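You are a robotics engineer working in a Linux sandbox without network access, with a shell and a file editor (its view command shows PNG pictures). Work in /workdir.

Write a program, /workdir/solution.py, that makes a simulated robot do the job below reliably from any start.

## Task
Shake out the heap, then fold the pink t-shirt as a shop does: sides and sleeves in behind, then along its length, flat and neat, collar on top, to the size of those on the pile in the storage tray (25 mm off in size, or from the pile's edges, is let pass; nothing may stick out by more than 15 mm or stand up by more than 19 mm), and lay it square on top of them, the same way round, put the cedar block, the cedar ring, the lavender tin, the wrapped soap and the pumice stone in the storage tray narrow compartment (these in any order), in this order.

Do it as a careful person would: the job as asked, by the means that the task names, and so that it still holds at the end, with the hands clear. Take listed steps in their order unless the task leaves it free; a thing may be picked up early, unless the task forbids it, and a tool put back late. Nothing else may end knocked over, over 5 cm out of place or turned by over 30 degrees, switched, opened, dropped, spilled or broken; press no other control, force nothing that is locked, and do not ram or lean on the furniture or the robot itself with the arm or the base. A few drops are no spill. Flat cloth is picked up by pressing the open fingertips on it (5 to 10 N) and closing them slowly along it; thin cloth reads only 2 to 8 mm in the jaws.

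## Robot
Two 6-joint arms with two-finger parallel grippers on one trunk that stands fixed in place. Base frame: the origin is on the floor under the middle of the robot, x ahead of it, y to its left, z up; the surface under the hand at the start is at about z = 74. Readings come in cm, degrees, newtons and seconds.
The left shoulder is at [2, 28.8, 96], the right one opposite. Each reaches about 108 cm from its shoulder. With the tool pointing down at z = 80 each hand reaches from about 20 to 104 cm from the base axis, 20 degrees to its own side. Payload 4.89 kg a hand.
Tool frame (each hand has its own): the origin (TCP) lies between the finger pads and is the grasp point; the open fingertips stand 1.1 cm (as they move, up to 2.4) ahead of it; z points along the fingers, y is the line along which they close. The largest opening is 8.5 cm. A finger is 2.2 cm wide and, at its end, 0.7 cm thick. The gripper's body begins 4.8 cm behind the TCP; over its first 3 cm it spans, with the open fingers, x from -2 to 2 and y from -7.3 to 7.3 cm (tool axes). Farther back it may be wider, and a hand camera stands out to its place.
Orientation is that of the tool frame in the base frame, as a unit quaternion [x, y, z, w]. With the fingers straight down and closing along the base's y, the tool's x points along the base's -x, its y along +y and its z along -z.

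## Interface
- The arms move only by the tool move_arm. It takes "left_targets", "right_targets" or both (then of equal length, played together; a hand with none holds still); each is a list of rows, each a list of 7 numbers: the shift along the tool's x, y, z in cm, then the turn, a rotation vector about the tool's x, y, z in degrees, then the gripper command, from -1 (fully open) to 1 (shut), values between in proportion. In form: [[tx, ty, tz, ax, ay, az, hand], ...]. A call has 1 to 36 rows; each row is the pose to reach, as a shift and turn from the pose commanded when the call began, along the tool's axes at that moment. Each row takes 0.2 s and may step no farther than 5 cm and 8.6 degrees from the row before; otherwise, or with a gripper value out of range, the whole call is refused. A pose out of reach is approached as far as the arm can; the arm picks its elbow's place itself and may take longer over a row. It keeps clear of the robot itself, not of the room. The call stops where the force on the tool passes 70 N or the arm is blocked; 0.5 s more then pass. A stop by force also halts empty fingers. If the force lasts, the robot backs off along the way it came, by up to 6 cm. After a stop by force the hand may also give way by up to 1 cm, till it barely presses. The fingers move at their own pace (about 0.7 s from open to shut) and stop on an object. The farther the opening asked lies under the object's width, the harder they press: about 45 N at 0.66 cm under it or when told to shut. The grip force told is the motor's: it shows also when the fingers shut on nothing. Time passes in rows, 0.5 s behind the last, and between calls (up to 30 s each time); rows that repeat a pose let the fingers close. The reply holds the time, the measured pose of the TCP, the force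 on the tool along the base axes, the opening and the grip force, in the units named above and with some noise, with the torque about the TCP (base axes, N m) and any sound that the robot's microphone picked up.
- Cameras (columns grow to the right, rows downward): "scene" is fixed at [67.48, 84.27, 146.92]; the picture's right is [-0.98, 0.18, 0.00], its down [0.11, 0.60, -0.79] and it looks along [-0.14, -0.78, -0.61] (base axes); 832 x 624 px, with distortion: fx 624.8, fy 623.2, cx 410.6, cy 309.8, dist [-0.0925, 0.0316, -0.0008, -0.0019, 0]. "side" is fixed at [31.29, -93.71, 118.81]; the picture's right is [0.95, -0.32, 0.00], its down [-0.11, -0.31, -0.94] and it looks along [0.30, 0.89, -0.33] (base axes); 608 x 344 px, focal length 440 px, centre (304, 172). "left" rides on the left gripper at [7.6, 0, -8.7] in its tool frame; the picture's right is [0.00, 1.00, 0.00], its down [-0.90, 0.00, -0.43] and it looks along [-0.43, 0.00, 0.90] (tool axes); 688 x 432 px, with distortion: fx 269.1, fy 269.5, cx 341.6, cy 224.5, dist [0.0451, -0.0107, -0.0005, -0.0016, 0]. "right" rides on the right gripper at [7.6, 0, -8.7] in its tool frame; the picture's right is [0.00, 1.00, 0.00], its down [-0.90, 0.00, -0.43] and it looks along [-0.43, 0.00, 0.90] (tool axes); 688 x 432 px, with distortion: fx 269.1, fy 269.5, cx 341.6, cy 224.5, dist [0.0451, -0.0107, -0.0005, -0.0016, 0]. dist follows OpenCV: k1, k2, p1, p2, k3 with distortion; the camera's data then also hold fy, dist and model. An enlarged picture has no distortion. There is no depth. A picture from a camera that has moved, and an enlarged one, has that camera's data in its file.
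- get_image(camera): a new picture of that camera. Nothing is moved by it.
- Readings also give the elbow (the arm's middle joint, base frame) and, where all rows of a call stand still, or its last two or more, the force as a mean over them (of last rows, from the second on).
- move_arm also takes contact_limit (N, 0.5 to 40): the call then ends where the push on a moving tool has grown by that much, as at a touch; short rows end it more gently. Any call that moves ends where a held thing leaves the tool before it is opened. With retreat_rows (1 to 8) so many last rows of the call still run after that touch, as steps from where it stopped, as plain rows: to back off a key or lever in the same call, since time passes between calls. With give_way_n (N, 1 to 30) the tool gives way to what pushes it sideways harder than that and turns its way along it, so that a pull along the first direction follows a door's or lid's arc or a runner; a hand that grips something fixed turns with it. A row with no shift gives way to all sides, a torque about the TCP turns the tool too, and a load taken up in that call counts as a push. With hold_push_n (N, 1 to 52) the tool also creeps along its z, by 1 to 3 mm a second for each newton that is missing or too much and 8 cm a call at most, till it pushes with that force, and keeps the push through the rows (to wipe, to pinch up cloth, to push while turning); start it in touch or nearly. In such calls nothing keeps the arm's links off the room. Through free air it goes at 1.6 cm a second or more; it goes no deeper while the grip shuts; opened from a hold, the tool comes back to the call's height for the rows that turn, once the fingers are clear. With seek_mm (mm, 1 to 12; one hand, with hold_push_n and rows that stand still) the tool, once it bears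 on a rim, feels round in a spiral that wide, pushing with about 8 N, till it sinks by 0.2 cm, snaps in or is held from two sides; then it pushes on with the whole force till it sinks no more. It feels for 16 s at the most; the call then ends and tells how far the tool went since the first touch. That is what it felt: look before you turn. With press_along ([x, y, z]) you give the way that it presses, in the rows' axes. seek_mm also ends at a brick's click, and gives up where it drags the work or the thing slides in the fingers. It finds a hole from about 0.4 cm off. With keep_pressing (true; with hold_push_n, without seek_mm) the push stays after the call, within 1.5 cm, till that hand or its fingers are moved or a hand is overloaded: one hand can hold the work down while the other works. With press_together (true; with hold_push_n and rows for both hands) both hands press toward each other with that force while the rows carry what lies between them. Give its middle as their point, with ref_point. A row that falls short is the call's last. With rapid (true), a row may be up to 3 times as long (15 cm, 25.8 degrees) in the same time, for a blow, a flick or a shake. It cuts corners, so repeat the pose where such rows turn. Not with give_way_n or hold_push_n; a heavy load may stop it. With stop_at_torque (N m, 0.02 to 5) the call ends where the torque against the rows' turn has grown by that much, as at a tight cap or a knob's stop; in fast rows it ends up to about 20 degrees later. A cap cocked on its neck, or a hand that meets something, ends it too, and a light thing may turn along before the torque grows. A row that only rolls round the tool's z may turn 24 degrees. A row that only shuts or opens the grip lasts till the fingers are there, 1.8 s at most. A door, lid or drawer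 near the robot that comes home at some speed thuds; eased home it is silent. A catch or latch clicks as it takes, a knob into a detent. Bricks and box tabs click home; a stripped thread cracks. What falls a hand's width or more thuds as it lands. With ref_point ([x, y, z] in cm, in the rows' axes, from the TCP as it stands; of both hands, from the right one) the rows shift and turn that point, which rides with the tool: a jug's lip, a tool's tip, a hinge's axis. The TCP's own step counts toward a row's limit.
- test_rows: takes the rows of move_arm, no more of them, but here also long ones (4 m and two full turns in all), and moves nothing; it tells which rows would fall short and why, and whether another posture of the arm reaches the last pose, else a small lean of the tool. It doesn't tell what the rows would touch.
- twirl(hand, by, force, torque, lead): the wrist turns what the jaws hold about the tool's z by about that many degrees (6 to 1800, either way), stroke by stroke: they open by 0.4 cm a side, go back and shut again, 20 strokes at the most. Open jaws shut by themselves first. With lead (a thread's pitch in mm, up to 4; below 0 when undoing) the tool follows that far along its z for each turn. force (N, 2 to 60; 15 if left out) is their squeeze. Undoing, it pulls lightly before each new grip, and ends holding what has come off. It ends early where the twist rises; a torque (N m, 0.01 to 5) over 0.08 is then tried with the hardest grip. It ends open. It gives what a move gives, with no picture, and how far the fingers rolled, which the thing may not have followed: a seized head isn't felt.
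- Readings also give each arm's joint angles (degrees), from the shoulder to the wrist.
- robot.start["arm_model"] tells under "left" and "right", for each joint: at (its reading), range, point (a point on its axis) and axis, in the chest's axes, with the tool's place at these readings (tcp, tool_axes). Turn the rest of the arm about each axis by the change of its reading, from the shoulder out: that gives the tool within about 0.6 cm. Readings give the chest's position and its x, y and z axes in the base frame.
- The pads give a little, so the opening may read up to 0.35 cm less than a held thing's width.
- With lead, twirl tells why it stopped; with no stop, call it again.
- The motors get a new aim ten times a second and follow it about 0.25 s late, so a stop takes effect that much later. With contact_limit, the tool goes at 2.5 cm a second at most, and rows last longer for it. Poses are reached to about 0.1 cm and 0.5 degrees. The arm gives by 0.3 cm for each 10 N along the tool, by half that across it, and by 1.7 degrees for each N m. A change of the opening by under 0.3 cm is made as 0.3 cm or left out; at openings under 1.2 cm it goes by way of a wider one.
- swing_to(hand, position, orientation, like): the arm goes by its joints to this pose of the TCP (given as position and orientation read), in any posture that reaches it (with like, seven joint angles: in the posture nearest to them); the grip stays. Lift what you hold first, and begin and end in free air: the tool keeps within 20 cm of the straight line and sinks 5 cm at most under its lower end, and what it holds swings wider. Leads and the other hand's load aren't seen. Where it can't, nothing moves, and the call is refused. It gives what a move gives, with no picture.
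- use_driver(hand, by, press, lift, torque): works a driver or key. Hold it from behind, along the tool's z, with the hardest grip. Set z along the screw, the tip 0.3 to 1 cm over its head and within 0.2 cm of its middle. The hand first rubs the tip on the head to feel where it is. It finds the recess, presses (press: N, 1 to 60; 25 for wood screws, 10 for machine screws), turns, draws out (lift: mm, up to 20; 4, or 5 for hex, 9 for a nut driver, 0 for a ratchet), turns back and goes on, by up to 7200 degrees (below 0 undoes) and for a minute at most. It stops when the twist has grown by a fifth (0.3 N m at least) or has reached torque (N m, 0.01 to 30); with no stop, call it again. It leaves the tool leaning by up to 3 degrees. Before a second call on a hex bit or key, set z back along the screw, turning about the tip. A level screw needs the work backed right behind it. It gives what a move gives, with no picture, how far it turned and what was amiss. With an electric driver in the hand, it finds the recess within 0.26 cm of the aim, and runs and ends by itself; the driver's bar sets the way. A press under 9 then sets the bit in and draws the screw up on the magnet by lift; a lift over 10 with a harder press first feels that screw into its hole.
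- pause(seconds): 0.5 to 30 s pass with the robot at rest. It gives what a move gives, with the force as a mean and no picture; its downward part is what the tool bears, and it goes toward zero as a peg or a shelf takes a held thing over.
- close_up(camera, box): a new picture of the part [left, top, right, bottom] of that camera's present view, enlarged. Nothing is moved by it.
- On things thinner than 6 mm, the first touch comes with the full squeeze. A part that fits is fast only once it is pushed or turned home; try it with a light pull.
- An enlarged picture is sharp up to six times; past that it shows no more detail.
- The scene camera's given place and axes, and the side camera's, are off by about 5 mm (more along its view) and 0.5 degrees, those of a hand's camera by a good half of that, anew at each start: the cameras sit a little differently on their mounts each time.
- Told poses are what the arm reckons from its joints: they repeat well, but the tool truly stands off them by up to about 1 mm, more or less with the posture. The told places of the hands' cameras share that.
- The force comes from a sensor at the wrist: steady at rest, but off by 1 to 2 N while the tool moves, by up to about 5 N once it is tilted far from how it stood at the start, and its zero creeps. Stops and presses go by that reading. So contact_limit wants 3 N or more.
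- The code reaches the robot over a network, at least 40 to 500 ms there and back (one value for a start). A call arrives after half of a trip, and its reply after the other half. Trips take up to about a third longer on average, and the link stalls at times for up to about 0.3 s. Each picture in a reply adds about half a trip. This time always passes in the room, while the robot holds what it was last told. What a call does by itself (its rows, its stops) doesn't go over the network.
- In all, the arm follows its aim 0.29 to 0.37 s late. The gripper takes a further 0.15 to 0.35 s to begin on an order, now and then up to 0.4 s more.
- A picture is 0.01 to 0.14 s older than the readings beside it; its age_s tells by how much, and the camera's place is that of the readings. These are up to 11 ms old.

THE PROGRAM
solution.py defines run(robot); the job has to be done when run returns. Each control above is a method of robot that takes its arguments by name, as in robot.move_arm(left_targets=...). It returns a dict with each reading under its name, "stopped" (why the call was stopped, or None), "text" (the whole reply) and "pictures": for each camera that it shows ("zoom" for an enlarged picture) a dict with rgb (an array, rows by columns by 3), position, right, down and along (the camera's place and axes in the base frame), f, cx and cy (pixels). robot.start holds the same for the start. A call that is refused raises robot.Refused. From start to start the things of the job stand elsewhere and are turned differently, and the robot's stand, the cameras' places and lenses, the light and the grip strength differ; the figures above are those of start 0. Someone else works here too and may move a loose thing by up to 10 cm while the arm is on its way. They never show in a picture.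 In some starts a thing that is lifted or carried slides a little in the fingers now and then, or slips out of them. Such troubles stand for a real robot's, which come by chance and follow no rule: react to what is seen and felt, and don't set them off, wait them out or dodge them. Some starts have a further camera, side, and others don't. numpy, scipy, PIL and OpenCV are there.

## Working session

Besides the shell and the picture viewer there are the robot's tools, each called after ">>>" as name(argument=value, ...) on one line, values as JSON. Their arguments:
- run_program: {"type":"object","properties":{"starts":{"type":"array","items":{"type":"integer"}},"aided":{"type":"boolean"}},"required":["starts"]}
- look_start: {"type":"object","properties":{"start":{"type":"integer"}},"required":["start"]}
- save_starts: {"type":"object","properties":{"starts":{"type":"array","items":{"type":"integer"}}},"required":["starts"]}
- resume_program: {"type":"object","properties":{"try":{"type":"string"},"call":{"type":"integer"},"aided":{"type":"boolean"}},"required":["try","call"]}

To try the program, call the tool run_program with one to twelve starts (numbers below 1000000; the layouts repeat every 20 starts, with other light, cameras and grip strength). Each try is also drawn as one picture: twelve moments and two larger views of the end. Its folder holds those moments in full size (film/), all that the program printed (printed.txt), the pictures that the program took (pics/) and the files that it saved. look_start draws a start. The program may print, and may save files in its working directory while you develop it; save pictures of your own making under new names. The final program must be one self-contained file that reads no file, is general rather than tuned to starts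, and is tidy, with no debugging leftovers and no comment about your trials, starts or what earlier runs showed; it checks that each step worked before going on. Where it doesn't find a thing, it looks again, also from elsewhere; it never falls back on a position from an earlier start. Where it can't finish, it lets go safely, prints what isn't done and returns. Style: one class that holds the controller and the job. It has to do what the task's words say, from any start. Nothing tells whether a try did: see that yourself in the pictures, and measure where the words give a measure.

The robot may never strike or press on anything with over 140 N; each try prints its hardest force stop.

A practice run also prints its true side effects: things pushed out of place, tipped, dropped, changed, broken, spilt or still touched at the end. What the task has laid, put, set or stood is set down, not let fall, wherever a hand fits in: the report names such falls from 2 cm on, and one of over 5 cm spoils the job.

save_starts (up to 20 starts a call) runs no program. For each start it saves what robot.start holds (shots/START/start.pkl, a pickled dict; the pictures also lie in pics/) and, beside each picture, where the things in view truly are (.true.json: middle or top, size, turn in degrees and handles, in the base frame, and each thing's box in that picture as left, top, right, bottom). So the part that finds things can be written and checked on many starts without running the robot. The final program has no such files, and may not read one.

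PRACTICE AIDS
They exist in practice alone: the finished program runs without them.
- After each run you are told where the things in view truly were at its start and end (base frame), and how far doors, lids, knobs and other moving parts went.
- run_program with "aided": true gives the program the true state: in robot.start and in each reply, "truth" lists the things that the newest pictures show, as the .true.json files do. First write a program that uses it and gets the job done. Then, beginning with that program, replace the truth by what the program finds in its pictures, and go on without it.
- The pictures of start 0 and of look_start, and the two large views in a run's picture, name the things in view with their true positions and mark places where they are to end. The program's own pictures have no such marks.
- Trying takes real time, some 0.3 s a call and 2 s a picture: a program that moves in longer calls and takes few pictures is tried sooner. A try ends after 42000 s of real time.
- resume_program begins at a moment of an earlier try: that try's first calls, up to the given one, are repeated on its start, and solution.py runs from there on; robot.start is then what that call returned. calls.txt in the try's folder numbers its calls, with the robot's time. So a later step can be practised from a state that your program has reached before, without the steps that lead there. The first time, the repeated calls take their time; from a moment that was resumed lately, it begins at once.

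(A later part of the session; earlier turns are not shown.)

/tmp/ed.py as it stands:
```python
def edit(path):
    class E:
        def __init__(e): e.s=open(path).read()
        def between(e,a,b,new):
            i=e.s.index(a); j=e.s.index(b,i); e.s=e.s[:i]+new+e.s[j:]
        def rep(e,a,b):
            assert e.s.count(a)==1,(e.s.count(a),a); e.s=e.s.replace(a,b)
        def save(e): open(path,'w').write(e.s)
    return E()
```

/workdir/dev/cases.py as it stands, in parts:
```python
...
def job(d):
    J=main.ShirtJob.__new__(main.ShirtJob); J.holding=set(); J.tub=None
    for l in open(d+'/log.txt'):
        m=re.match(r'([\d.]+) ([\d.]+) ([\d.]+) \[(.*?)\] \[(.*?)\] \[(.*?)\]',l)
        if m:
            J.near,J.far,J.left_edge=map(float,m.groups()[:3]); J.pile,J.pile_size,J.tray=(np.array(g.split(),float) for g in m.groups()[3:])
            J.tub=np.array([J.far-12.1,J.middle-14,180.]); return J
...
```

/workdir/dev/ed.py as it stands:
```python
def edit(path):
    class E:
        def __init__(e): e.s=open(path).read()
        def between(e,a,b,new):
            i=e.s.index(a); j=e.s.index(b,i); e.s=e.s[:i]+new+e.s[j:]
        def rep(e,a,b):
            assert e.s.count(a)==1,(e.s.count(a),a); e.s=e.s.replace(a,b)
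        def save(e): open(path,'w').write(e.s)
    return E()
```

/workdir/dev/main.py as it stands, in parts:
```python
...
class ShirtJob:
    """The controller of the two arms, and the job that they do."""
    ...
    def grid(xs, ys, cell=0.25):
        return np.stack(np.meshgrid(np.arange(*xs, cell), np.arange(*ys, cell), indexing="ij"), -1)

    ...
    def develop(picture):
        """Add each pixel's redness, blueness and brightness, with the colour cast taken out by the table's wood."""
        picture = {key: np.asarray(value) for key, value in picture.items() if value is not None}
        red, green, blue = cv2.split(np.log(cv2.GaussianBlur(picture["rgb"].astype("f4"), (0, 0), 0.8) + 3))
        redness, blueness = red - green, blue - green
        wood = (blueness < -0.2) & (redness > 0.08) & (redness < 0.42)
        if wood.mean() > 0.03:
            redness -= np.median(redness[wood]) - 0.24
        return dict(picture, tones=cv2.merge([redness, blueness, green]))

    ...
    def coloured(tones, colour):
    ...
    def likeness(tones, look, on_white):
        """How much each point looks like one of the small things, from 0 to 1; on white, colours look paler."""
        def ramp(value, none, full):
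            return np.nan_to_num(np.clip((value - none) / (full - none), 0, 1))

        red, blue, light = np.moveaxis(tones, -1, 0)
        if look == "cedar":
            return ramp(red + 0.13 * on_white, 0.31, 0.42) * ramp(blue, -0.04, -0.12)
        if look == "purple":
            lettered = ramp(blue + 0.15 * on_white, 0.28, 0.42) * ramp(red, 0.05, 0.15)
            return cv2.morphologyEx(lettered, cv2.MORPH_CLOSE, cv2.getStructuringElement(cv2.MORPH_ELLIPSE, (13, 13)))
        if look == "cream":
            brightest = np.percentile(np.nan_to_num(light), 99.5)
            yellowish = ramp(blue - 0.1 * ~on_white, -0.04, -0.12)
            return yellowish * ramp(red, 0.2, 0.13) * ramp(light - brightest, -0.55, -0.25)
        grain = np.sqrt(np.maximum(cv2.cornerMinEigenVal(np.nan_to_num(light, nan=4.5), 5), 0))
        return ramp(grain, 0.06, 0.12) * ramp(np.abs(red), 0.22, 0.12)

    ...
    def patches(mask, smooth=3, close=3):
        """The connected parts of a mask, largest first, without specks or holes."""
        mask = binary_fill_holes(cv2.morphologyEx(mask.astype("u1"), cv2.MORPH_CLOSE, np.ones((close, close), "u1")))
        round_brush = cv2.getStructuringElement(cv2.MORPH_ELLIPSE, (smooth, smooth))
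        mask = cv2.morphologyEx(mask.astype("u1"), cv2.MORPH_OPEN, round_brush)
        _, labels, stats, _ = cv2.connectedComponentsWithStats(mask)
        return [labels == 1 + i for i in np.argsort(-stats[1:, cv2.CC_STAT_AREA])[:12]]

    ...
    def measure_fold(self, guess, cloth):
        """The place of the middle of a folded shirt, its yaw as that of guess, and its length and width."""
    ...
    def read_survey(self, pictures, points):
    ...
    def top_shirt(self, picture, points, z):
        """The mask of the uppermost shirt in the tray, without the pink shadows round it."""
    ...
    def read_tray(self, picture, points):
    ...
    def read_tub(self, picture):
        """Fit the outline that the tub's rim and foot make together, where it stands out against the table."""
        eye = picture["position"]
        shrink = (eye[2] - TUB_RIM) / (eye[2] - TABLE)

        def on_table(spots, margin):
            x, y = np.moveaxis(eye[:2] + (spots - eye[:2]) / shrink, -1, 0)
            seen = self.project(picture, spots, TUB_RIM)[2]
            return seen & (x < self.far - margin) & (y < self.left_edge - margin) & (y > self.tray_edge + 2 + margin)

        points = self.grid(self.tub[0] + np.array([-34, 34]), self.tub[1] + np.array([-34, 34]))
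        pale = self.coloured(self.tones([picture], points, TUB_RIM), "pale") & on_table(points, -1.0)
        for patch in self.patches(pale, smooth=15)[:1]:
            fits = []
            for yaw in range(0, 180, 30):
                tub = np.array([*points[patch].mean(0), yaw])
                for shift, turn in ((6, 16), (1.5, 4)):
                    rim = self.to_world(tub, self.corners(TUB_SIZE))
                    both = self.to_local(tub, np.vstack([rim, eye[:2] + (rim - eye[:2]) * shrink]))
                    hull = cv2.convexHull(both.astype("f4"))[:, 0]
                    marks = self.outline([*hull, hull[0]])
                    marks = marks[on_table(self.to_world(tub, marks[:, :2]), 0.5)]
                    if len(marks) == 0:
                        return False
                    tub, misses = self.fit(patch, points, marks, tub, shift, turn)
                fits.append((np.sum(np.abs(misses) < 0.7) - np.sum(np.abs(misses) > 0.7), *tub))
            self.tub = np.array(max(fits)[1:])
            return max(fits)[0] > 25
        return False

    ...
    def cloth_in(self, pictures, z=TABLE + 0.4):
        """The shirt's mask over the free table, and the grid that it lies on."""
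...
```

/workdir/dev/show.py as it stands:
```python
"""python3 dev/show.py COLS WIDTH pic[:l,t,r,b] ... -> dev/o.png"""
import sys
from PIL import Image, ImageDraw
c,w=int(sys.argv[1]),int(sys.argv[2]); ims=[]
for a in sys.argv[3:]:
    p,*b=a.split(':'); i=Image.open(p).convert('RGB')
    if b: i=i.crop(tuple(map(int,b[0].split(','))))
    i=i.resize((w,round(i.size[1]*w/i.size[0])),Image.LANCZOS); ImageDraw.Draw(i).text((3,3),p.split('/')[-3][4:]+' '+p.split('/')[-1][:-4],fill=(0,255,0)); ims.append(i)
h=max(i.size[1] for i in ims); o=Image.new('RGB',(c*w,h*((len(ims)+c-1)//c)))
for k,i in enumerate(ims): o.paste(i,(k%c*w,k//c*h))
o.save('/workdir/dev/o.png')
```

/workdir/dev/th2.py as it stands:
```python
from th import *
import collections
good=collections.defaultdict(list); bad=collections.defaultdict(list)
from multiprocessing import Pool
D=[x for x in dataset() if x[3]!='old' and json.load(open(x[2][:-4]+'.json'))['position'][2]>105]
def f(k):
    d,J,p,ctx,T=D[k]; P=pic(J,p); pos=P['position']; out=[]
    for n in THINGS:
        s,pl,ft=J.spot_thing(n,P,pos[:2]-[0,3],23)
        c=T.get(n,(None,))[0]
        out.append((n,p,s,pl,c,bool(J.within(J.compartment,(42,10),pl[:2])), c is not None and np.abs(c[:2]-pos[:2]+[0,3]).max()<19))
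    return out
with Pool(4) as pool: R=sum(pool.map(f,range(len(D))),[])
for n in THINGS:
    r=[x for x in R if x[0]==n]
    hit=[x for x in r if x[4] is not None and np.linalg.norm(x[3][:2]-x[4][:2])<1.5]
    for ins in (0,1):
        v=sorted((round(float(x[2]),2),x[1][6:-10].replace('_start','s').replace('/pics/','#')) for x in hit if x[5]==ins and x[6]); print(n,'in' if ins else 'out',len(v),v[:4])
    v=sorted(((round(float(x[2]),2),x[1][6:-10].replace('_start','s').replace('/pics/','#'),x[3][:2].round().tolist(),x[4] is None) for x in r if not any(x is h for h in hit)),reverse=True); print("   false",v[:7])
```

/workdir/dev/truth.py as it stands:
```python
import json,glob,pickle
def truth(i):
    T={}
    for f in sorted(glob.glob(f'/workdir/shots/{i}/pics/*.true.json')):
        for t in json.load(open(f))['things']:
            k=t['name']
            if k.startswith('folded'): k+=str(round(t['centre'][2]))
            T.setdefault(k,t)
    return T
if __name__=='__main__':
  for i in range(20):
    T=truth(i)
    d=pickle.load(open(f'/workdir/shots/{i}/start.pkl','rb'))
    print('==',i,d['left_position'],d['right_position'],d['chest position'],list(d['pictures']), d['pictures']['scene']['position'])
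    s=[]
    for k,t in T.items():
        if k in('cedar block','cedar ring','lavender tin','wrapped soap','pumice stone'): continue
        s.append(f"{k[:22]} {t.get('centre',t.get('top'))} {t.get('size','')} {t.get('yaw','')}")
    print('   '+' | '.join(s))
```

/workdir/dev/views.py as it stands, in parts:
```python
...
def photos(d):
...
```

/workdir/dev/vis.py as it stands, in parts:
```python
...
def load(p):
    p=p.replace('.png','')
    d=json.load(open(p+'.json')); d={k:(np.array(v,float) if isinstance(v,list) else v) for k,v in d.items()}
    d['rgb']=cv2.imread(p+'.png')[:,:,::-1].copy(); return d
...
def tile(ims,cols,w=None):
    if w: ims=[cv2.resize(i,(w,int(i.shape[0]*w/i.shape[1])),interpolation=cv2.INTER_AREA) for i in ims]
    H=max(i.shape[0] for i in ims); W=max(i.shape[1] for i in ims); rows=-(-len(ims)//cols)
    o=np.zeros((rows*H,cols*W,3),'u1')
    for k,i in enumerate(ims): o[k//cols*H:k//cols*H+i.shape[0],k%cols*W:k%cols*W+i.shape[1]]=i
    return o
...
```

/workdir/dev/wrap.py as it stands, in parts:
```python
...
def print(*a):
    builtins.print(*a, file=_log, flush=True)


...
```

```bash
cd /workdir; cat dev/th.py; cat > dev/t19.py <<'E'
"""regression of colour classes: tub fits, survey, tray, cloth areas"""
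import sys,glob,re,pickle; sys.path.insert(0,'/workdir/dev')
from cases import *
from multiprocessing import Pool
def pic(J,p): return dict(J.develop({a:b for a,b in load(p).items() if not isinstance(b,str)}),shut=False)
def f(d):
    J=main.ShirtJob.__new__(main.ShirtJob); J.holding=set(); J.tub=None; J.near=J.far=J.left_edge=None
    P=photos(d); out=[d[5:]]
    S=[pic(J,p[1]) for p in P if p[0]=='survey'][:4]
    if len(S)<4 or not J.read_survey(S,J.grid((5,125),(-100,85),.5)): return out+['NO SURVEY']
    out.append(f'{J.near:.0f} {J.far:.0f} {J.left_edge:.0f} tub {None if J.tub is None else J.tub[:2].round()}')
    for p in P:
        if p[0] in('find_pile','find_tray'):
            Q=pic(J,p[1]); G=J.grid(J.pile[0]+np.array([-36,36]),J.pile[1]+np.array([-32,40]),.2)
            top=J.top_shirt(Q,G,main.PILE_TOP-1); J.pile,J.pile_size=J.measure_fold(J.pile,G[top]); out.append(f'pile {J.pile_size.round(1)} {J.read_tray(Q,G)}'); break
    s=''
    if J.tub is not None:
        for p in P:
            if p[0]=='find_tub' and 'left' in p[1]:
                Q=pic(J,p[1]); 
                if abs(Q['position'][1]-J.tub[1])>12: J.tub=np.array([J.far-12 if J.tub[1]>Q['position'][1] else 72,Q['position'][1],0])
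                s+='ny'[int(J.read_tub(Q))]
        out.append(s+str(J.tub.round(1))); J.tub=np.array([J.far-12.1,J.middle-14,180.])
    a=[]
    for k in range(len(P)-1):
        if P[k][0]=='view_cloth' and 'left' in P[k][1] and P[k+1][0]=='view_cloth':
            m,_=J.cloth_in([pic(J,P[k][1]),pic(J,P[k+1][1])]); a.append(0 if m is None else int(m.sum()/16))
    return out+[str(a)]
with Pool(2) as pool:
    for o in pool.map(f,[d for d in sorted(glob.glob('runs/01[5-7]_*')) if '85' not in d]): print(*o)
E
python3 dev/t19.py > /tmp/a.txt; cat /tmp/a.txt; (cd /workdir; PYTHONPATH=$PYTHONPATH:dev python3 dev/th2.py > /tmp/a2.txt; cat /tmp/a2.txt | cut -c1-330)
```

```text
"""dataset of small-thing pictures with truth"""
from cases import *
from main import *
from truth import truth
def pic(J,p): return dict(J.develop({a:b for a,b in load(p).items() if not isinstance(b,str)}),shut=False)
def dataset():
    out=[]
    for d in sorted(glob.glob('runs/01[456]_*')):
        L=open(d+'/log.txt').read().split('\n')
        if not any('locate_things' in l for l in L): continue
        J=job(d); P=photos(d); n=-1; T={}; rows=[]; ctx=''
        for l in L:
            if l.startswith('> '): ctx=l.split()[1]
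            if l.startswith('< find_tray'): pass
            if l.startswith('   photo'):
                n+=1
                if ctx in('locate_things','carry_thing') and n<len(P): rows.append([P[n][1],ctx,{}])
            m=re.match(r'   spot (\w+ \w+) \d+ .* true \(\[(.*?)\], (\S+)\)',l)
            if m and rows and rows[-1][0]==P[n][1]: rows[-1][2][m[1]]=(np.array(m[2].split(','),float),0. if m[3]=='None' else float(m[3]))
        # fill from neighbours
        for k,r in enumerate(rows):
            for name in THINGS:
                if name not in r[2]:
                    for r2 in rows[k+1:k+4]:
                        if r2[1]!='locate_things': break
                        if name in r2[2]: r[2][name]=r2[2][name]; break
                if name not in r[2]:
                    for r2 in rows[k-1::-1][:1] if k else ():
                        if name in r2[2] and r2[1]=='locate_things': r[2][name]=r2[2][name]
        out+=[(d,J,*r) for r in rows[:45]]
    for d in sorted(glob.glob('runs/00[5678]_*')):
        J=job('runs/015_start42'); J.near=0; J.far=200
        T=truth(int(d.split('start')[1])%20); c=np.array(T['lavender tin']['centre'][:2])
        for p in sorted(glob.glob(d+'/pics/*_right.png')):
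            if '/000' in p: continue
            pos=np.array(json.load(open(p[:-4]+'.json'))['position'])
            if np.linalg.norm(pos[:2]-c)>14 or pos[2]>116 or pos[2]<105: continue
            out.append((d,J,p,'old',{n:(np.array(T[n]['centre']),T[n].get('yaw') or 0.) for n in THINGS})); break
    return out
if __name__=='__main__':
    seen=set()
    for d,J,p,ctx,T in dataset():
        pos=np.array(json.load(open(p[:-4]+'.json'))['position'])
        if pos[2]<105: continue
        P=None; s=''
        for n,(c,yaw) in T.items():
            inside=bool(J.within(J.compartment,(42,10),c[:2])) and ctx!='old'
            if np.abs(c[:2]-pos[:2]).max()>19 or (d,n,inside) in seen or n=='pumice stone': continue
            seen.add((d,n,inside)); P=P or pic(J,p)
            G=J.grid(c[0]+np.array([-5,5]),c[1]+np.array([-5,5]),.1); t=J.tones([P],G,c[2]+THINGS[n][3]/2)
            r=np.linalg.norm(G-c[:2],axis=-1); m=(r<1.8)&(r>1.1) if 'ring' in n or 'tin' in n else r<1.1
            s+=f" {n.split()[1][:3]}{'*' if inside else ''}"+str(np.nanmedian(t[m],0).round(2)).replace('  ',' ')
            bg=np.nanmedian(t[(r>4)&(r<4.6)],0)
        if s: print(p[6:-10].replace('_start','s').replace('/pics/','#'),s,'bg',bg.round(2))
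015_start41 19 98 60 tub [62. 39.] pile [36.4 27.7] True yyy[86.3 11.2  0. ] [476, 1909, 400]
015_start42 28 108 50 tub [83. 32.] pile [36.  27.5] True yyyyy[83.3 32.5 93.3] [417, 1982, 2864, 3151, 2761, 1936, 1067]
015_start49 29 109 59 tub [83. 46.] pile [36.1 27.7] True yyy[97.7  8.6 -0.9] [427, 1908, 2808, 3035]
015_start55 28 108 64 tub [62. 46.] pile [35.9 27.5] True yyy[96.  13.4 -0. ] [429, 1940, 2557]
015_start56 24 104 65 tub [66. 47.] pile [35.8 27.3] True yyyyy[64.7 47.3 96.1] [433, 2004, 2908, 2794, 1925, 1040]
015_start59 23 103 45 tub [62. 24.] pile [36.2 27.7] True yyy[ 91.   -4.2 180. ] [416, 1682, 2042]
016_start61 19 98 60 tub [62. 39.] pile [35.8 27.5] True yyyyy[60.4 40.  68.9] [463, 1913, 1908, 2666]
016_start63 29 108 59 tub [61. 40.] pile [35.5 27. ] True yyyyy[61.2 40.6 70.6] [422, 1463, 1400]
016_start68 29 108 49 tub [76. 32.] pile [36.1 27.9] True yyyyy[ 76.7  32.2 103.4] [411, 1561, 1541]
016_start74 24 104 64 tub [63. 46.] pile [35.9 27.4] True yyyy[92.1 13.5 -0.8] [387, 1888, 2695, 2836, 2483, 1788, 500, 488]
016_start75 28 107 64 tub [62. 47.] pile [35.8 27.4] True yyy[ 94.1  13.5 180. ] [433, 2051, 2718, 2716, 1864, 1020, 673]
016_start79 24 103 45 tub [62. 24.] pile [36.5 28. ] True yyyyy[60.8 23.6 80.5] [440, 1784, 2900, 2992, 2712, 1894, 1047]
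017_start80 24 103 55 tub [58. 33.] pile [35.6 27.2] True yyyyyyyy[58.6 32.5 86.8] [439, 2056, 2771, 2705, 1750, 1024]
017_start82 29 108 50 tub [84. 32.] pile [36.4 28.3] True yyyyy[84.4 32.1 92.5] [417, 2082, 2882, 3067, 2664, 1851, 1080]
017_start87 24 103 44 tub [56. 21.] pile [36.6 27.7] True yyyyy[61.3 20.4 87.1] [437, 1918, 2831, 2785, 2902, 2871, 2467, 2466, 2739]
017_start90 24 103 55 tub [69. 37.] pile [36.1 27.6] True nnnn[91.2 -1.3  0.5] [413]
017_start96 24 104 64 tub [66. 47.] pile [36.3 27.8] True yyyyy[65.6 46.8 95. ] [423, 2013, 2760, 2729, 1807, 1020]
cedar block out 12 [(0.71, '16s68#151'), (0.73, '16s79#229'), (0.8, '16s68#222'), (0.82, '16s61#175')]
cedar block in 35 [(0.64, '16s79#309'), (0.66, '16s74#214'), (0.66, '16s74#233'), (0.67, '16s61#188')]
   false [(0.62, '16s74#235', [84.0, -34.0], False), (0.62, '16s74#216', [85.0, -34.0], False), (0.61, '16s74#253', [85.0, -34.0], False), (0.57, '16s68#247', [52.0, -30.0], False), (0.56, '16s68#226', [52.0, -30.0], False), (0.53, '16s75#235', [93.0, -25.0], False), (0.52, '16s75#263', [93.0, -25.0], False)]
wrapped soap out 33 [(0.89, '16s79#293'), (0.9, '16s79#289'), (0.91, '16s79#248'), (0.91, '16s79#338')]
wrapped soap in 20 [(0.43, '16s74#279'), (0.85, '16s68#174'), (0.85, '16s75#249'), (0.85, '16s75#263')]
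   false [(0.67, '16s74#253', [62.0, -16.0], False), (0.65, '16s74#235', [62.0, -16.0], False), (0.65, '16s74#214', [64.0, -7.0], False), (0.64, '16s74#267', [62.0, -16.0], False), (0.64, '16s74#195', [64.0, -7.0], False), (0.62, '16s74#233', [64.0, -7.0], False), (0.61, '16s74#265', [64.0, -7.0], False)]
pumice stone out 50 [(0.53, '16s79#374'), (0.54, '16s79#338'), (0.54, '16s79#352'), (0.55, '16s79#316')]
pumice stone in 8 [(0.71, '16s68#238'), (0.72, '16s68#188'), (0.72, '16s68#203'), (0.72, '16s68#217')]
   false [(0.51, '16s74#216', [77.0, -33.0], False), (0.47, '16s74#197', [78.0, -34.0], False), (0.43, '16s74#235', [77.0, -33.0], False), (0.22, '16s63#230', [75.0, -20.0], False), (0.21, '16s68#245', [79.0, -73.0], False), (0.21, '16s68#224', [79.0, -73.0], False), (0.17, '16s63#247', [73.0, -20.0], False)]
cedar ring out 51 [(0.63, '16s74#253'), (0.64, '16s74#235'), (0.66, '16s74#197'), (0.69, '16s74#216')]
cedar ring in 10 [(0.57, '16s68#238'), (0.58, '16s68#217'), (0.61, '16s68#203'), (0.64, '16s75#289')]
   false [(0.54, '16s68#242', [69.0, -29.0], False), (0.53, '16s75#261', [35.0, -15.0], False), (0.53, '16s75#246', [35.0, -15.0], False), (0.53, '16s75#232', [35.0, -15.0], False), (0.53, '16s68#205', [81.0, -35.0], False), (0.53, '16s63#171', [37.0, -18.0], False), (0.52, '16s68#219', [81.0, -35.0], False)]
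lavender tin out 45 [(0.3, '16s61#192'), (0.31, '16s61#216'), (0.32, '16s61#328'), (0.33, '16s61#305')]
lavender tin in 5 [(0.89, '16s63#261'), (0.93, '16s63#214'), (0.93, '16s63#230'), (0.93, '16s63#247')]
   false [(0.91, '16s68#238', [59.0, -29.0], True), (0.91, '16s68#217', [59.0, -29.0], True), (0.88, '16s68#247', [59.0, -29.0], True), (0.88, '16s68#226', [59.0, -29.0], True), (0.54, '16s63#249', [63.0, -18.0], False), (0.51, '16s63#233', [63.0, -18.0], False), (0.51, '16s63#216', [63.0, -18.0], False)]
```

```bash
cd /workdir; python3 - <<'E'
import sys; sys.path.insert(0,'dev')
from ed import edit
e=edit('dev/main.py')
e.rep("""        wood = (blueness < -0.2) & (redness > 0.08) & (redness < 0.42)
        if wood.mean() > 0.03:
            redness -= np.median(redness[wood]) - 0.24
""","""        wood = (blueness < -0.17) & (redness - blueness > 0.34) & (redness > 0.06) & (redness < 0.5)
        if wood.mean() > 0.03:
            redness -= np.median(redness[wood]) - 0.24
            blueness -= 0.55 * (np.median(blueness[wood]) + 0.35)
""")
e.save()
E
python3 dev/t19.py > /tmp/b.txt; cat /tmp/b.txt; (cd /workdir; PYTHONPATH=$PYTHONPATH:dev python3 dev/th2.py > /tmp/b2.txt; cat /tmp/b2.txt | cut -c1-330); python3 dev/show.py 3 500 runs/016_start61/pics/{192,216,328}_right.png runs/016_start79/pics/{374,338}_right.png runs/016_start74/pics/279_right.png
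```

```text
015_start41 19 98 60 tub [62. 39.] pile [36.4 27.7] True yyy[ 85.9  11.  180. ] [468, 1892, 391]
015_start42 28 108 50 tub [83. 32.] pile [36.  27.5] True yyyyy[83.3 32.5 93.3] [417, 1983, 2866, 3152, 2763, 1937, 1069]
015_start49 29 109 59 tub [83. 46.] pile [36.1 27.8] True yyy[97.7  8.6 -0.9] [429, 1912, 2815, 3041]
015_start55 28 108 64 tub [62. 46.] pile [35.9 27.3] True yyy[96.  13.4 -0. ] [428, 1938, 2555]
015_start56 24 104 65 tub [66. 47.] pile [35.7 27.3] True yyyyy[64.7 47.4 96. ] [432, 2004, 2908, 2795, 1926, 1041]
015_start59 23 103 44 tub [62. 24.] pile [36.1 27.7] True yyy[90.8 -4.2  0. ] [416, 1750, 2047]
016_start61 19 98 60 tub [62. 39.] pile [35.9 27.4] True yyyyy[60.4 40.  68.9] [459, 1909, 1903, 2663]
016_start63 29 108 59 tub [61. 40.] pile [35.5 27. ] True yyyyy[61.2 40.6 70.7] [422, 1472, 1408]
016_start68 29 108 49 tub [76. 32.] pile [36.1 27.8] True yyyyy[ 76.7  32.2 103.4] [416, 1564, 1542]
016_start74 24 104 64 tub [63. 46.] pile [35.9 27.4] True yyyy[91.5 13.6 -1. ] [398, 1906, 2710, 2851, 2497, 1800, 507, 494]
016_start75 28 107 64 tub [62. 47.] pile [35.8 27.4] True yyy[ 94.1  13.5 180. ] [433, 2051, 2719, 2714, 1864, 1020, 673]
016_start79 24 103 45 tub [62. 24.] pile [36.5 27.9] True yyyyy[60.8 23.6 80.5] [431, 1768, 2886, 2980, 2697, 1881, 1036]
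017_start80 24 103 55 tub [58. 33.] pile [35.7 27.2] True yyynyyyy[58.7 32.6 86.7] [442, 2064, 2779, 2711, 1756, 1029]
017_start82 29 109 50 tub [84. 32.] pile [36.4 27.8] True yyyyy[84.5 32.1 92.2] [412, 2066, 2869, 3053, 2650, 1838, 1067]
017_start87 24 103 44 tub [60. 21.] pile [36.6 27.7] True yyyyy[61.2 20.6 87. ] [423, 1887, 2803, 2760, 2877, 2844, 2439, 2440, 2715]
017_start90 24 102 55 tub [73. 35.] pile [36.  27.6] True yyyy[90.9  4.  -0. ] [422]
017_start96 24 104 64 tub [66. 47.] pile [36.3 27.7] True yyyyy[65.6 46.8 95. ] [425, 2014, 2762, 2734, 1810, 1024]
cedar block out 12 [(0.71, '16s79#229'), (0.72, '16s68#151'), (0.8, '16s68#222'), (0.82, '16s61#175')]
cedar block in 35 [(0.58, '16s79#309'), (0.64, '16s79#287'), (0.65, '16s79#241'), (0.65, '16s79#264')]
   false [(0.62, '16s74#216', [85.0, -34.0], False), (0.62, '16s74#202', [85.0, -20.0], False), (0.61, '16s74#253', [85.0, -34.0], False), (0.61, '16s74#235', [84.0, -34.0], False), (0.58, '16s68#247', [52.0, -30.0], False), (0.56, '16s68#226', [52.0, -30.0], False), (0.53, '16s75#235', [93.0, -25.0], False)]
wrapped soap out 33 [(0.9, '16s79#289'), (0.9, '16s79#293'), (0.91, '16s79#248'), (0.91, '16s79#338')]
wrapped soap in 20 [(0.43, '16s74#279'), (0.84, '16s75#249'), (0.85, '16s68#174'), (0.85, '16s75#263')]
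   false [(0.65, '16s74#214', [64.0, -7.0], False), (0.64, '16s74#195', [64.0, -7.0], False), (0.62, '16s74#233', [64.0, -7.0], False), (0.61, '16s74#265', [64.0, -7.0], False), (0.61, '16s74#251', [64.0, -7.0], False), (0.6, '16s61#173', [25.0, -5.0], False), (0.58, '16s61#323', [25.0, -5.0], False)]
pumice stone out 50 [(0.53, '16s79#374'), (0.54, '16s79#338'), (0.54, '16s79#352'), (0.55, '16s79#316')]
pumice stone in 8 [(0.71, '16s68#238'), (0.72, '16s68#188'), (0.72, '16s68#203'), (0.72, '16s68#217')]
   false [(0.51, '16s74#216', [77.0, -33.0], False), (0.47, '16s74#197', [78.0, -34.0], False), (0.43, '16s74#235', [77.0, -33.0], False), (0.22, '16s63#230', [75.0, -20.0], False), (0.21, '16s68#245', [79.0, -73.0], False), (0.21, '16s68#224', [79.0, -73.0], False), (0.17, '16s63#247', [73.0, -20.0], False)]
cedar ring out 51 [(0.63, '16s74#253'), (0.64, '16s74#235'), (0.67, '16s74#197'), (0.69, '16s74#216')]
cedar ring in 10 [(0.57, '16s68#238'), (0.58, '16s68#217'), (0.61, '16s68#203'), (0.65, '16s75#289')]
   false [(0.54, '16s68#242', [69.0, -29.0], False), (0.53, '16s75#261', [35.0, -15.0], False), (0.53, '16s75#246', [35.0, -15.0], False), (0.53, '16s75#232', [35.0, -15.0], False), (0.53, '16s63#171', [37.0, -18.0], False), (0.52, '16s68#205', [81.0, -35.0], False), (0.52, '16s63#185', [40.0, -18.0], False)]
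lavender tin out 43 [(0.32, '16s61#328'), (0.33, '16s61#259'), (0.33, '16s61#305'), (0.86, '16s68#161')]
lavender tin in 5 [(0.88, '16s63#261'), (0.92, '16s63#214'), (0.92, '16s63#230'), (0.92, '16s63#247')]
   false [(0.91, '16s68#238', [59.0, -29.0], True), (0.91, '16s68#217', [59.0, -29.0], True), (0.87, '16s68#247', [59.0, -29.0], True), (0.87, '16s68#226', [59.0, -29.0], True), (0.54, '16s63#249', [63.0, -18.0], False), (0.51, '16s63#233', [63.0, -18.0], False), (0.51, '16s63#216', [63.0, -18.0], False)]
```

View /workdir/dev/o.png

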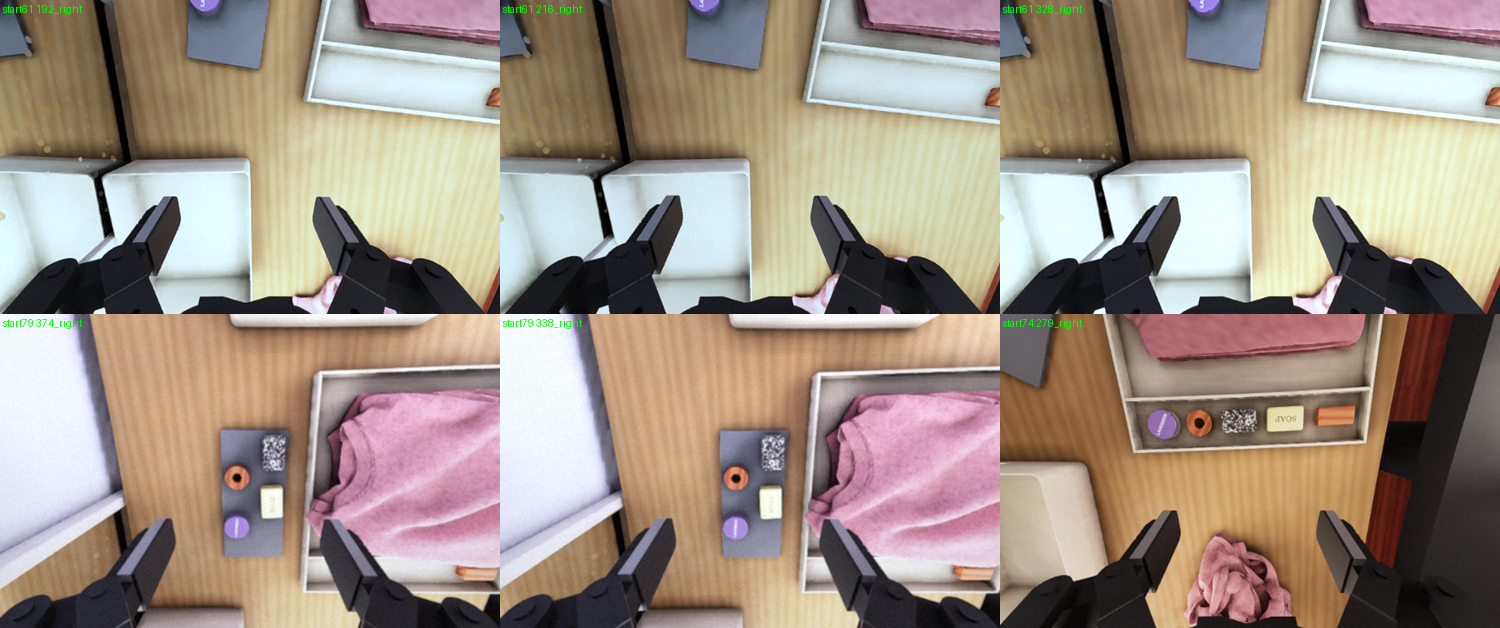

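```bash
cd /workdir; sed -i 's/return ramp(grain, 0.06, 0.12) \* ramp/return ramp(grain, 0.045, 0.095) * ramp/' dev/main.py; (PYTHONPATH=$PYTHONPATH:dev python3 dev/th2.py | grep -A2 "pumice stone out" | cut -c1-400; ); cat > /tmp/q.py <<'E'
import sys; sys.path.insert(0,'/workdir/dev')
from cases import *
P=[p for p in photos('runs/017_start80') if p[0]=='find_tub']
J=job('runs/017_start80'); ims=[]
for p in P[2:6]:
    Q=dict(J.develop({a:b for a,b in load(p[1]).items() if not isinstance(b,str)}),shut=False)
    m=J.coloured(Q['tones'],'pale'); im=Q['rgb'].copy(); im[m]=im[m]//2+np.array([0,120,0],'u1'); ims.append(im); print(p[1],Q['position'])
save('dev/o.png',tile(ims,2))
E
python3 /tmp/q.py; grep -n "read_tub \(T\|F\)" runs/017_start80/log.txt
```

```text
pumice stone out 50 [(0.64, '16s79#374'), (0.66, '16s79#316'), (0.67, '16s79#271'), (0.67, '16s79#338')]
pumice stone in 8 [(0.69, '16s63#261'), (0.81, '16s68#217'), (0.81, '16s68#238'), (0.82, '16s68#188')]
   false [(0.55, '16s74#216', [77.0, -33.0], False), (0.51, '16s74#197', [78.0, -34.0], False), (0.48, '16s74#235', [77.0, -33.0], False), (0.25, '16s63#230', [75.0, -20.0], False), (0.23, '16s68#224', [79.0, -73.0], False), (0.22, '16s68#245', [79.0, -73.0], False), (0.19, '16s63#247', [75.0, -20.0], False)]
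runs/017_start80/pics/024_left.png [ 67.12   5.38 124.07]
runs/017_start80/pics/034_left.png [ 67.21   5.43 124.16]
runs/017_start80/pics/046_left.png [ 67.12   5.33 124.14]
runs/017_start80/pics/265_left.png [ 67.2    5.23 124.12]
19:< read_tub True [58.1 32.6 86.0]
25:< read_tub True [58.2 32.7 86.2]
35:< read_tub True [91.0 1.3 0.1]
45:< read_tub False [93.5 6.6 90.0]
49:< read_tub True [90.7 7.7 0.0]
59:< read_tub True [90.7 4.3 0.0]
502:< read_tub True [90.7 0.6 0.0]
515:< read_tub True [62.3 32.3 87.1]
528:< read_tub True [58.6 32.5 86.7]
```

View /workdir/dev/o.png

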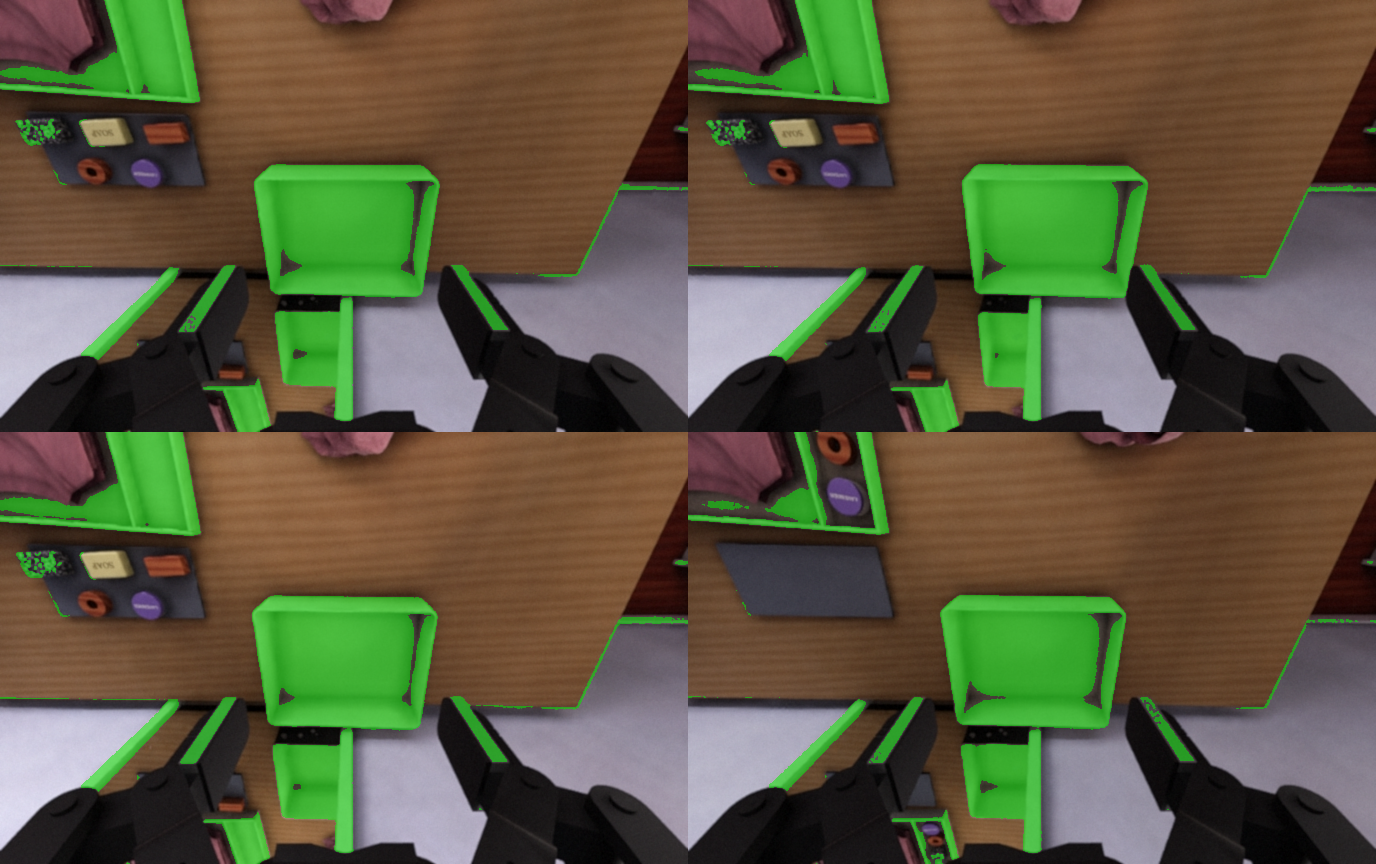

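```bash
cd /workdir; python3 - <<'E'
import sys; sys.path.insert(0,'dev')
from ed import edit
e=edit('dev/main.py')
e.rep("for patch in self.patches(pale, smooth=15)[:1]:","for patch in self.patches(pale, smooth=15, close=11)[:1]:")
e.save()
E
sed -i "s/s+='ny'\[int(J.read_tub(Q))\]/s+='ny'[int(J.read_tub(Q))]+str(J.tub.round(1).tolist()).replace(' ','')/; s/out.append(s+str(J.tub.round(1)))/out.append(s)/; s/    for k in range(len(P)-1):/    for k in range(0):/" dev/t19.py; python3 dev/t19.py | cut -c1-10,50-
```

```text
015_start47] True y[61.7,39.3,68.9]y[61.7,39.3,68.7]y[85.9,11.2,180.0] []
015_start4.5] True y[83.8,32.2,92.7]y[83.6,32.2,93.3]y[96.4,-1.2,0.0]y[96.4,-1.3,0.0]y[83.3,32.4,93.3] []
015_start4.8] True y[83.9,46.5,86.4]y[83.9,46.5,86.3]y[97.7,8.6,-0.9] []
015_start5.3] True y[62.4,46.2,90.9]y[62.4,46.3,91.1]y[96.0,13.4,-0.0] []
015_start5.3] True y[65.3,47.0,95.9]y[65.3,47.0,95.1]y[91.1,14.2,-0.0]y[91.2,14.0,0.0]y[64.8,47.2,95.8] []
015_start5.7] True y[61.6,23.3,80.5]y[61.5,23.3,80.6]y[90.8,-4.2,0.0] []
016_start64] True y[61.9,39.2,68.0]y[61.8,39.2,68.1]y[86.6,11.1,179.0]y[87.5,11.8,1.5]y[60.4,40.0,68.9] []
016_start6. ] True y[60.8,40.4,69.8]y[60.8,40.4,69.8]y[96.6,9.2,0.0]y[96.5,9.1,-0.0]y[61.2,40.6,70.7] []
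016_start6.8] True y[76.4,32.2,102.4]y[76.4,32.2,101.9]y[95.3,-1.4,180.0]y[95.3,-1.4,179.1]y[76.7,32.2,103.6] []
016_start7.4] True y[63.0,46.3,119.2]y[62.9,46.4,119.3]y[92.1,16.2,0.0]y[92.0,13.5,179.1] []
016_start7.4] True y[62.0,45.7,91.3]y[62.0,45.7,91.3]y[94.6,13.5,0.0] []
016_start7.9] True y[61.5,23.4,80.5]y[61.5,23.4,80.6]y[91.0,-3.5,1.1]y[91.0,-3.6,0.1]y[60.8,23.6,80.5] []
017_start8.2] True y[58.2,32.7,86.4]y[58.3,32.7,85.9]y[90.8,4.5,0.0]y[90.8,7.4,0.0]y[90.6,4.3,0.0]y[90.6,4.2,-0.0]y[62.2,32.4,86.3]y[58.7,32.6,86.7] []
017_start8.8] True y[84.1,32.0,92.9]y[84.2,32.0,92.8]y[97.1,-2.2,0.6]y[97.0,-2.3,0.0]y[84.3,32.0,92.3] []
017_start8.7] True y[60.0,20.5,86.8]y[60.0,20.5,86.7]y[91.5,-6.2,179.2]y[91.5,-6.2,179.1]y[61.2,20.6,86.9] []
017_start9.6] True y[73.2,34.0,71.7]y[73.2,34.0,71.8]y[90.8,3.9,0.0]y[90.9,4.0,-0.0] []
017_start9.7] True y[65.7,46.7,95.2]y[65.7,46.7,95.1]y[91.5,14.1,-0.3]y[91.5,14.2,180.0]y[65.7,46.7,94.4] []
```

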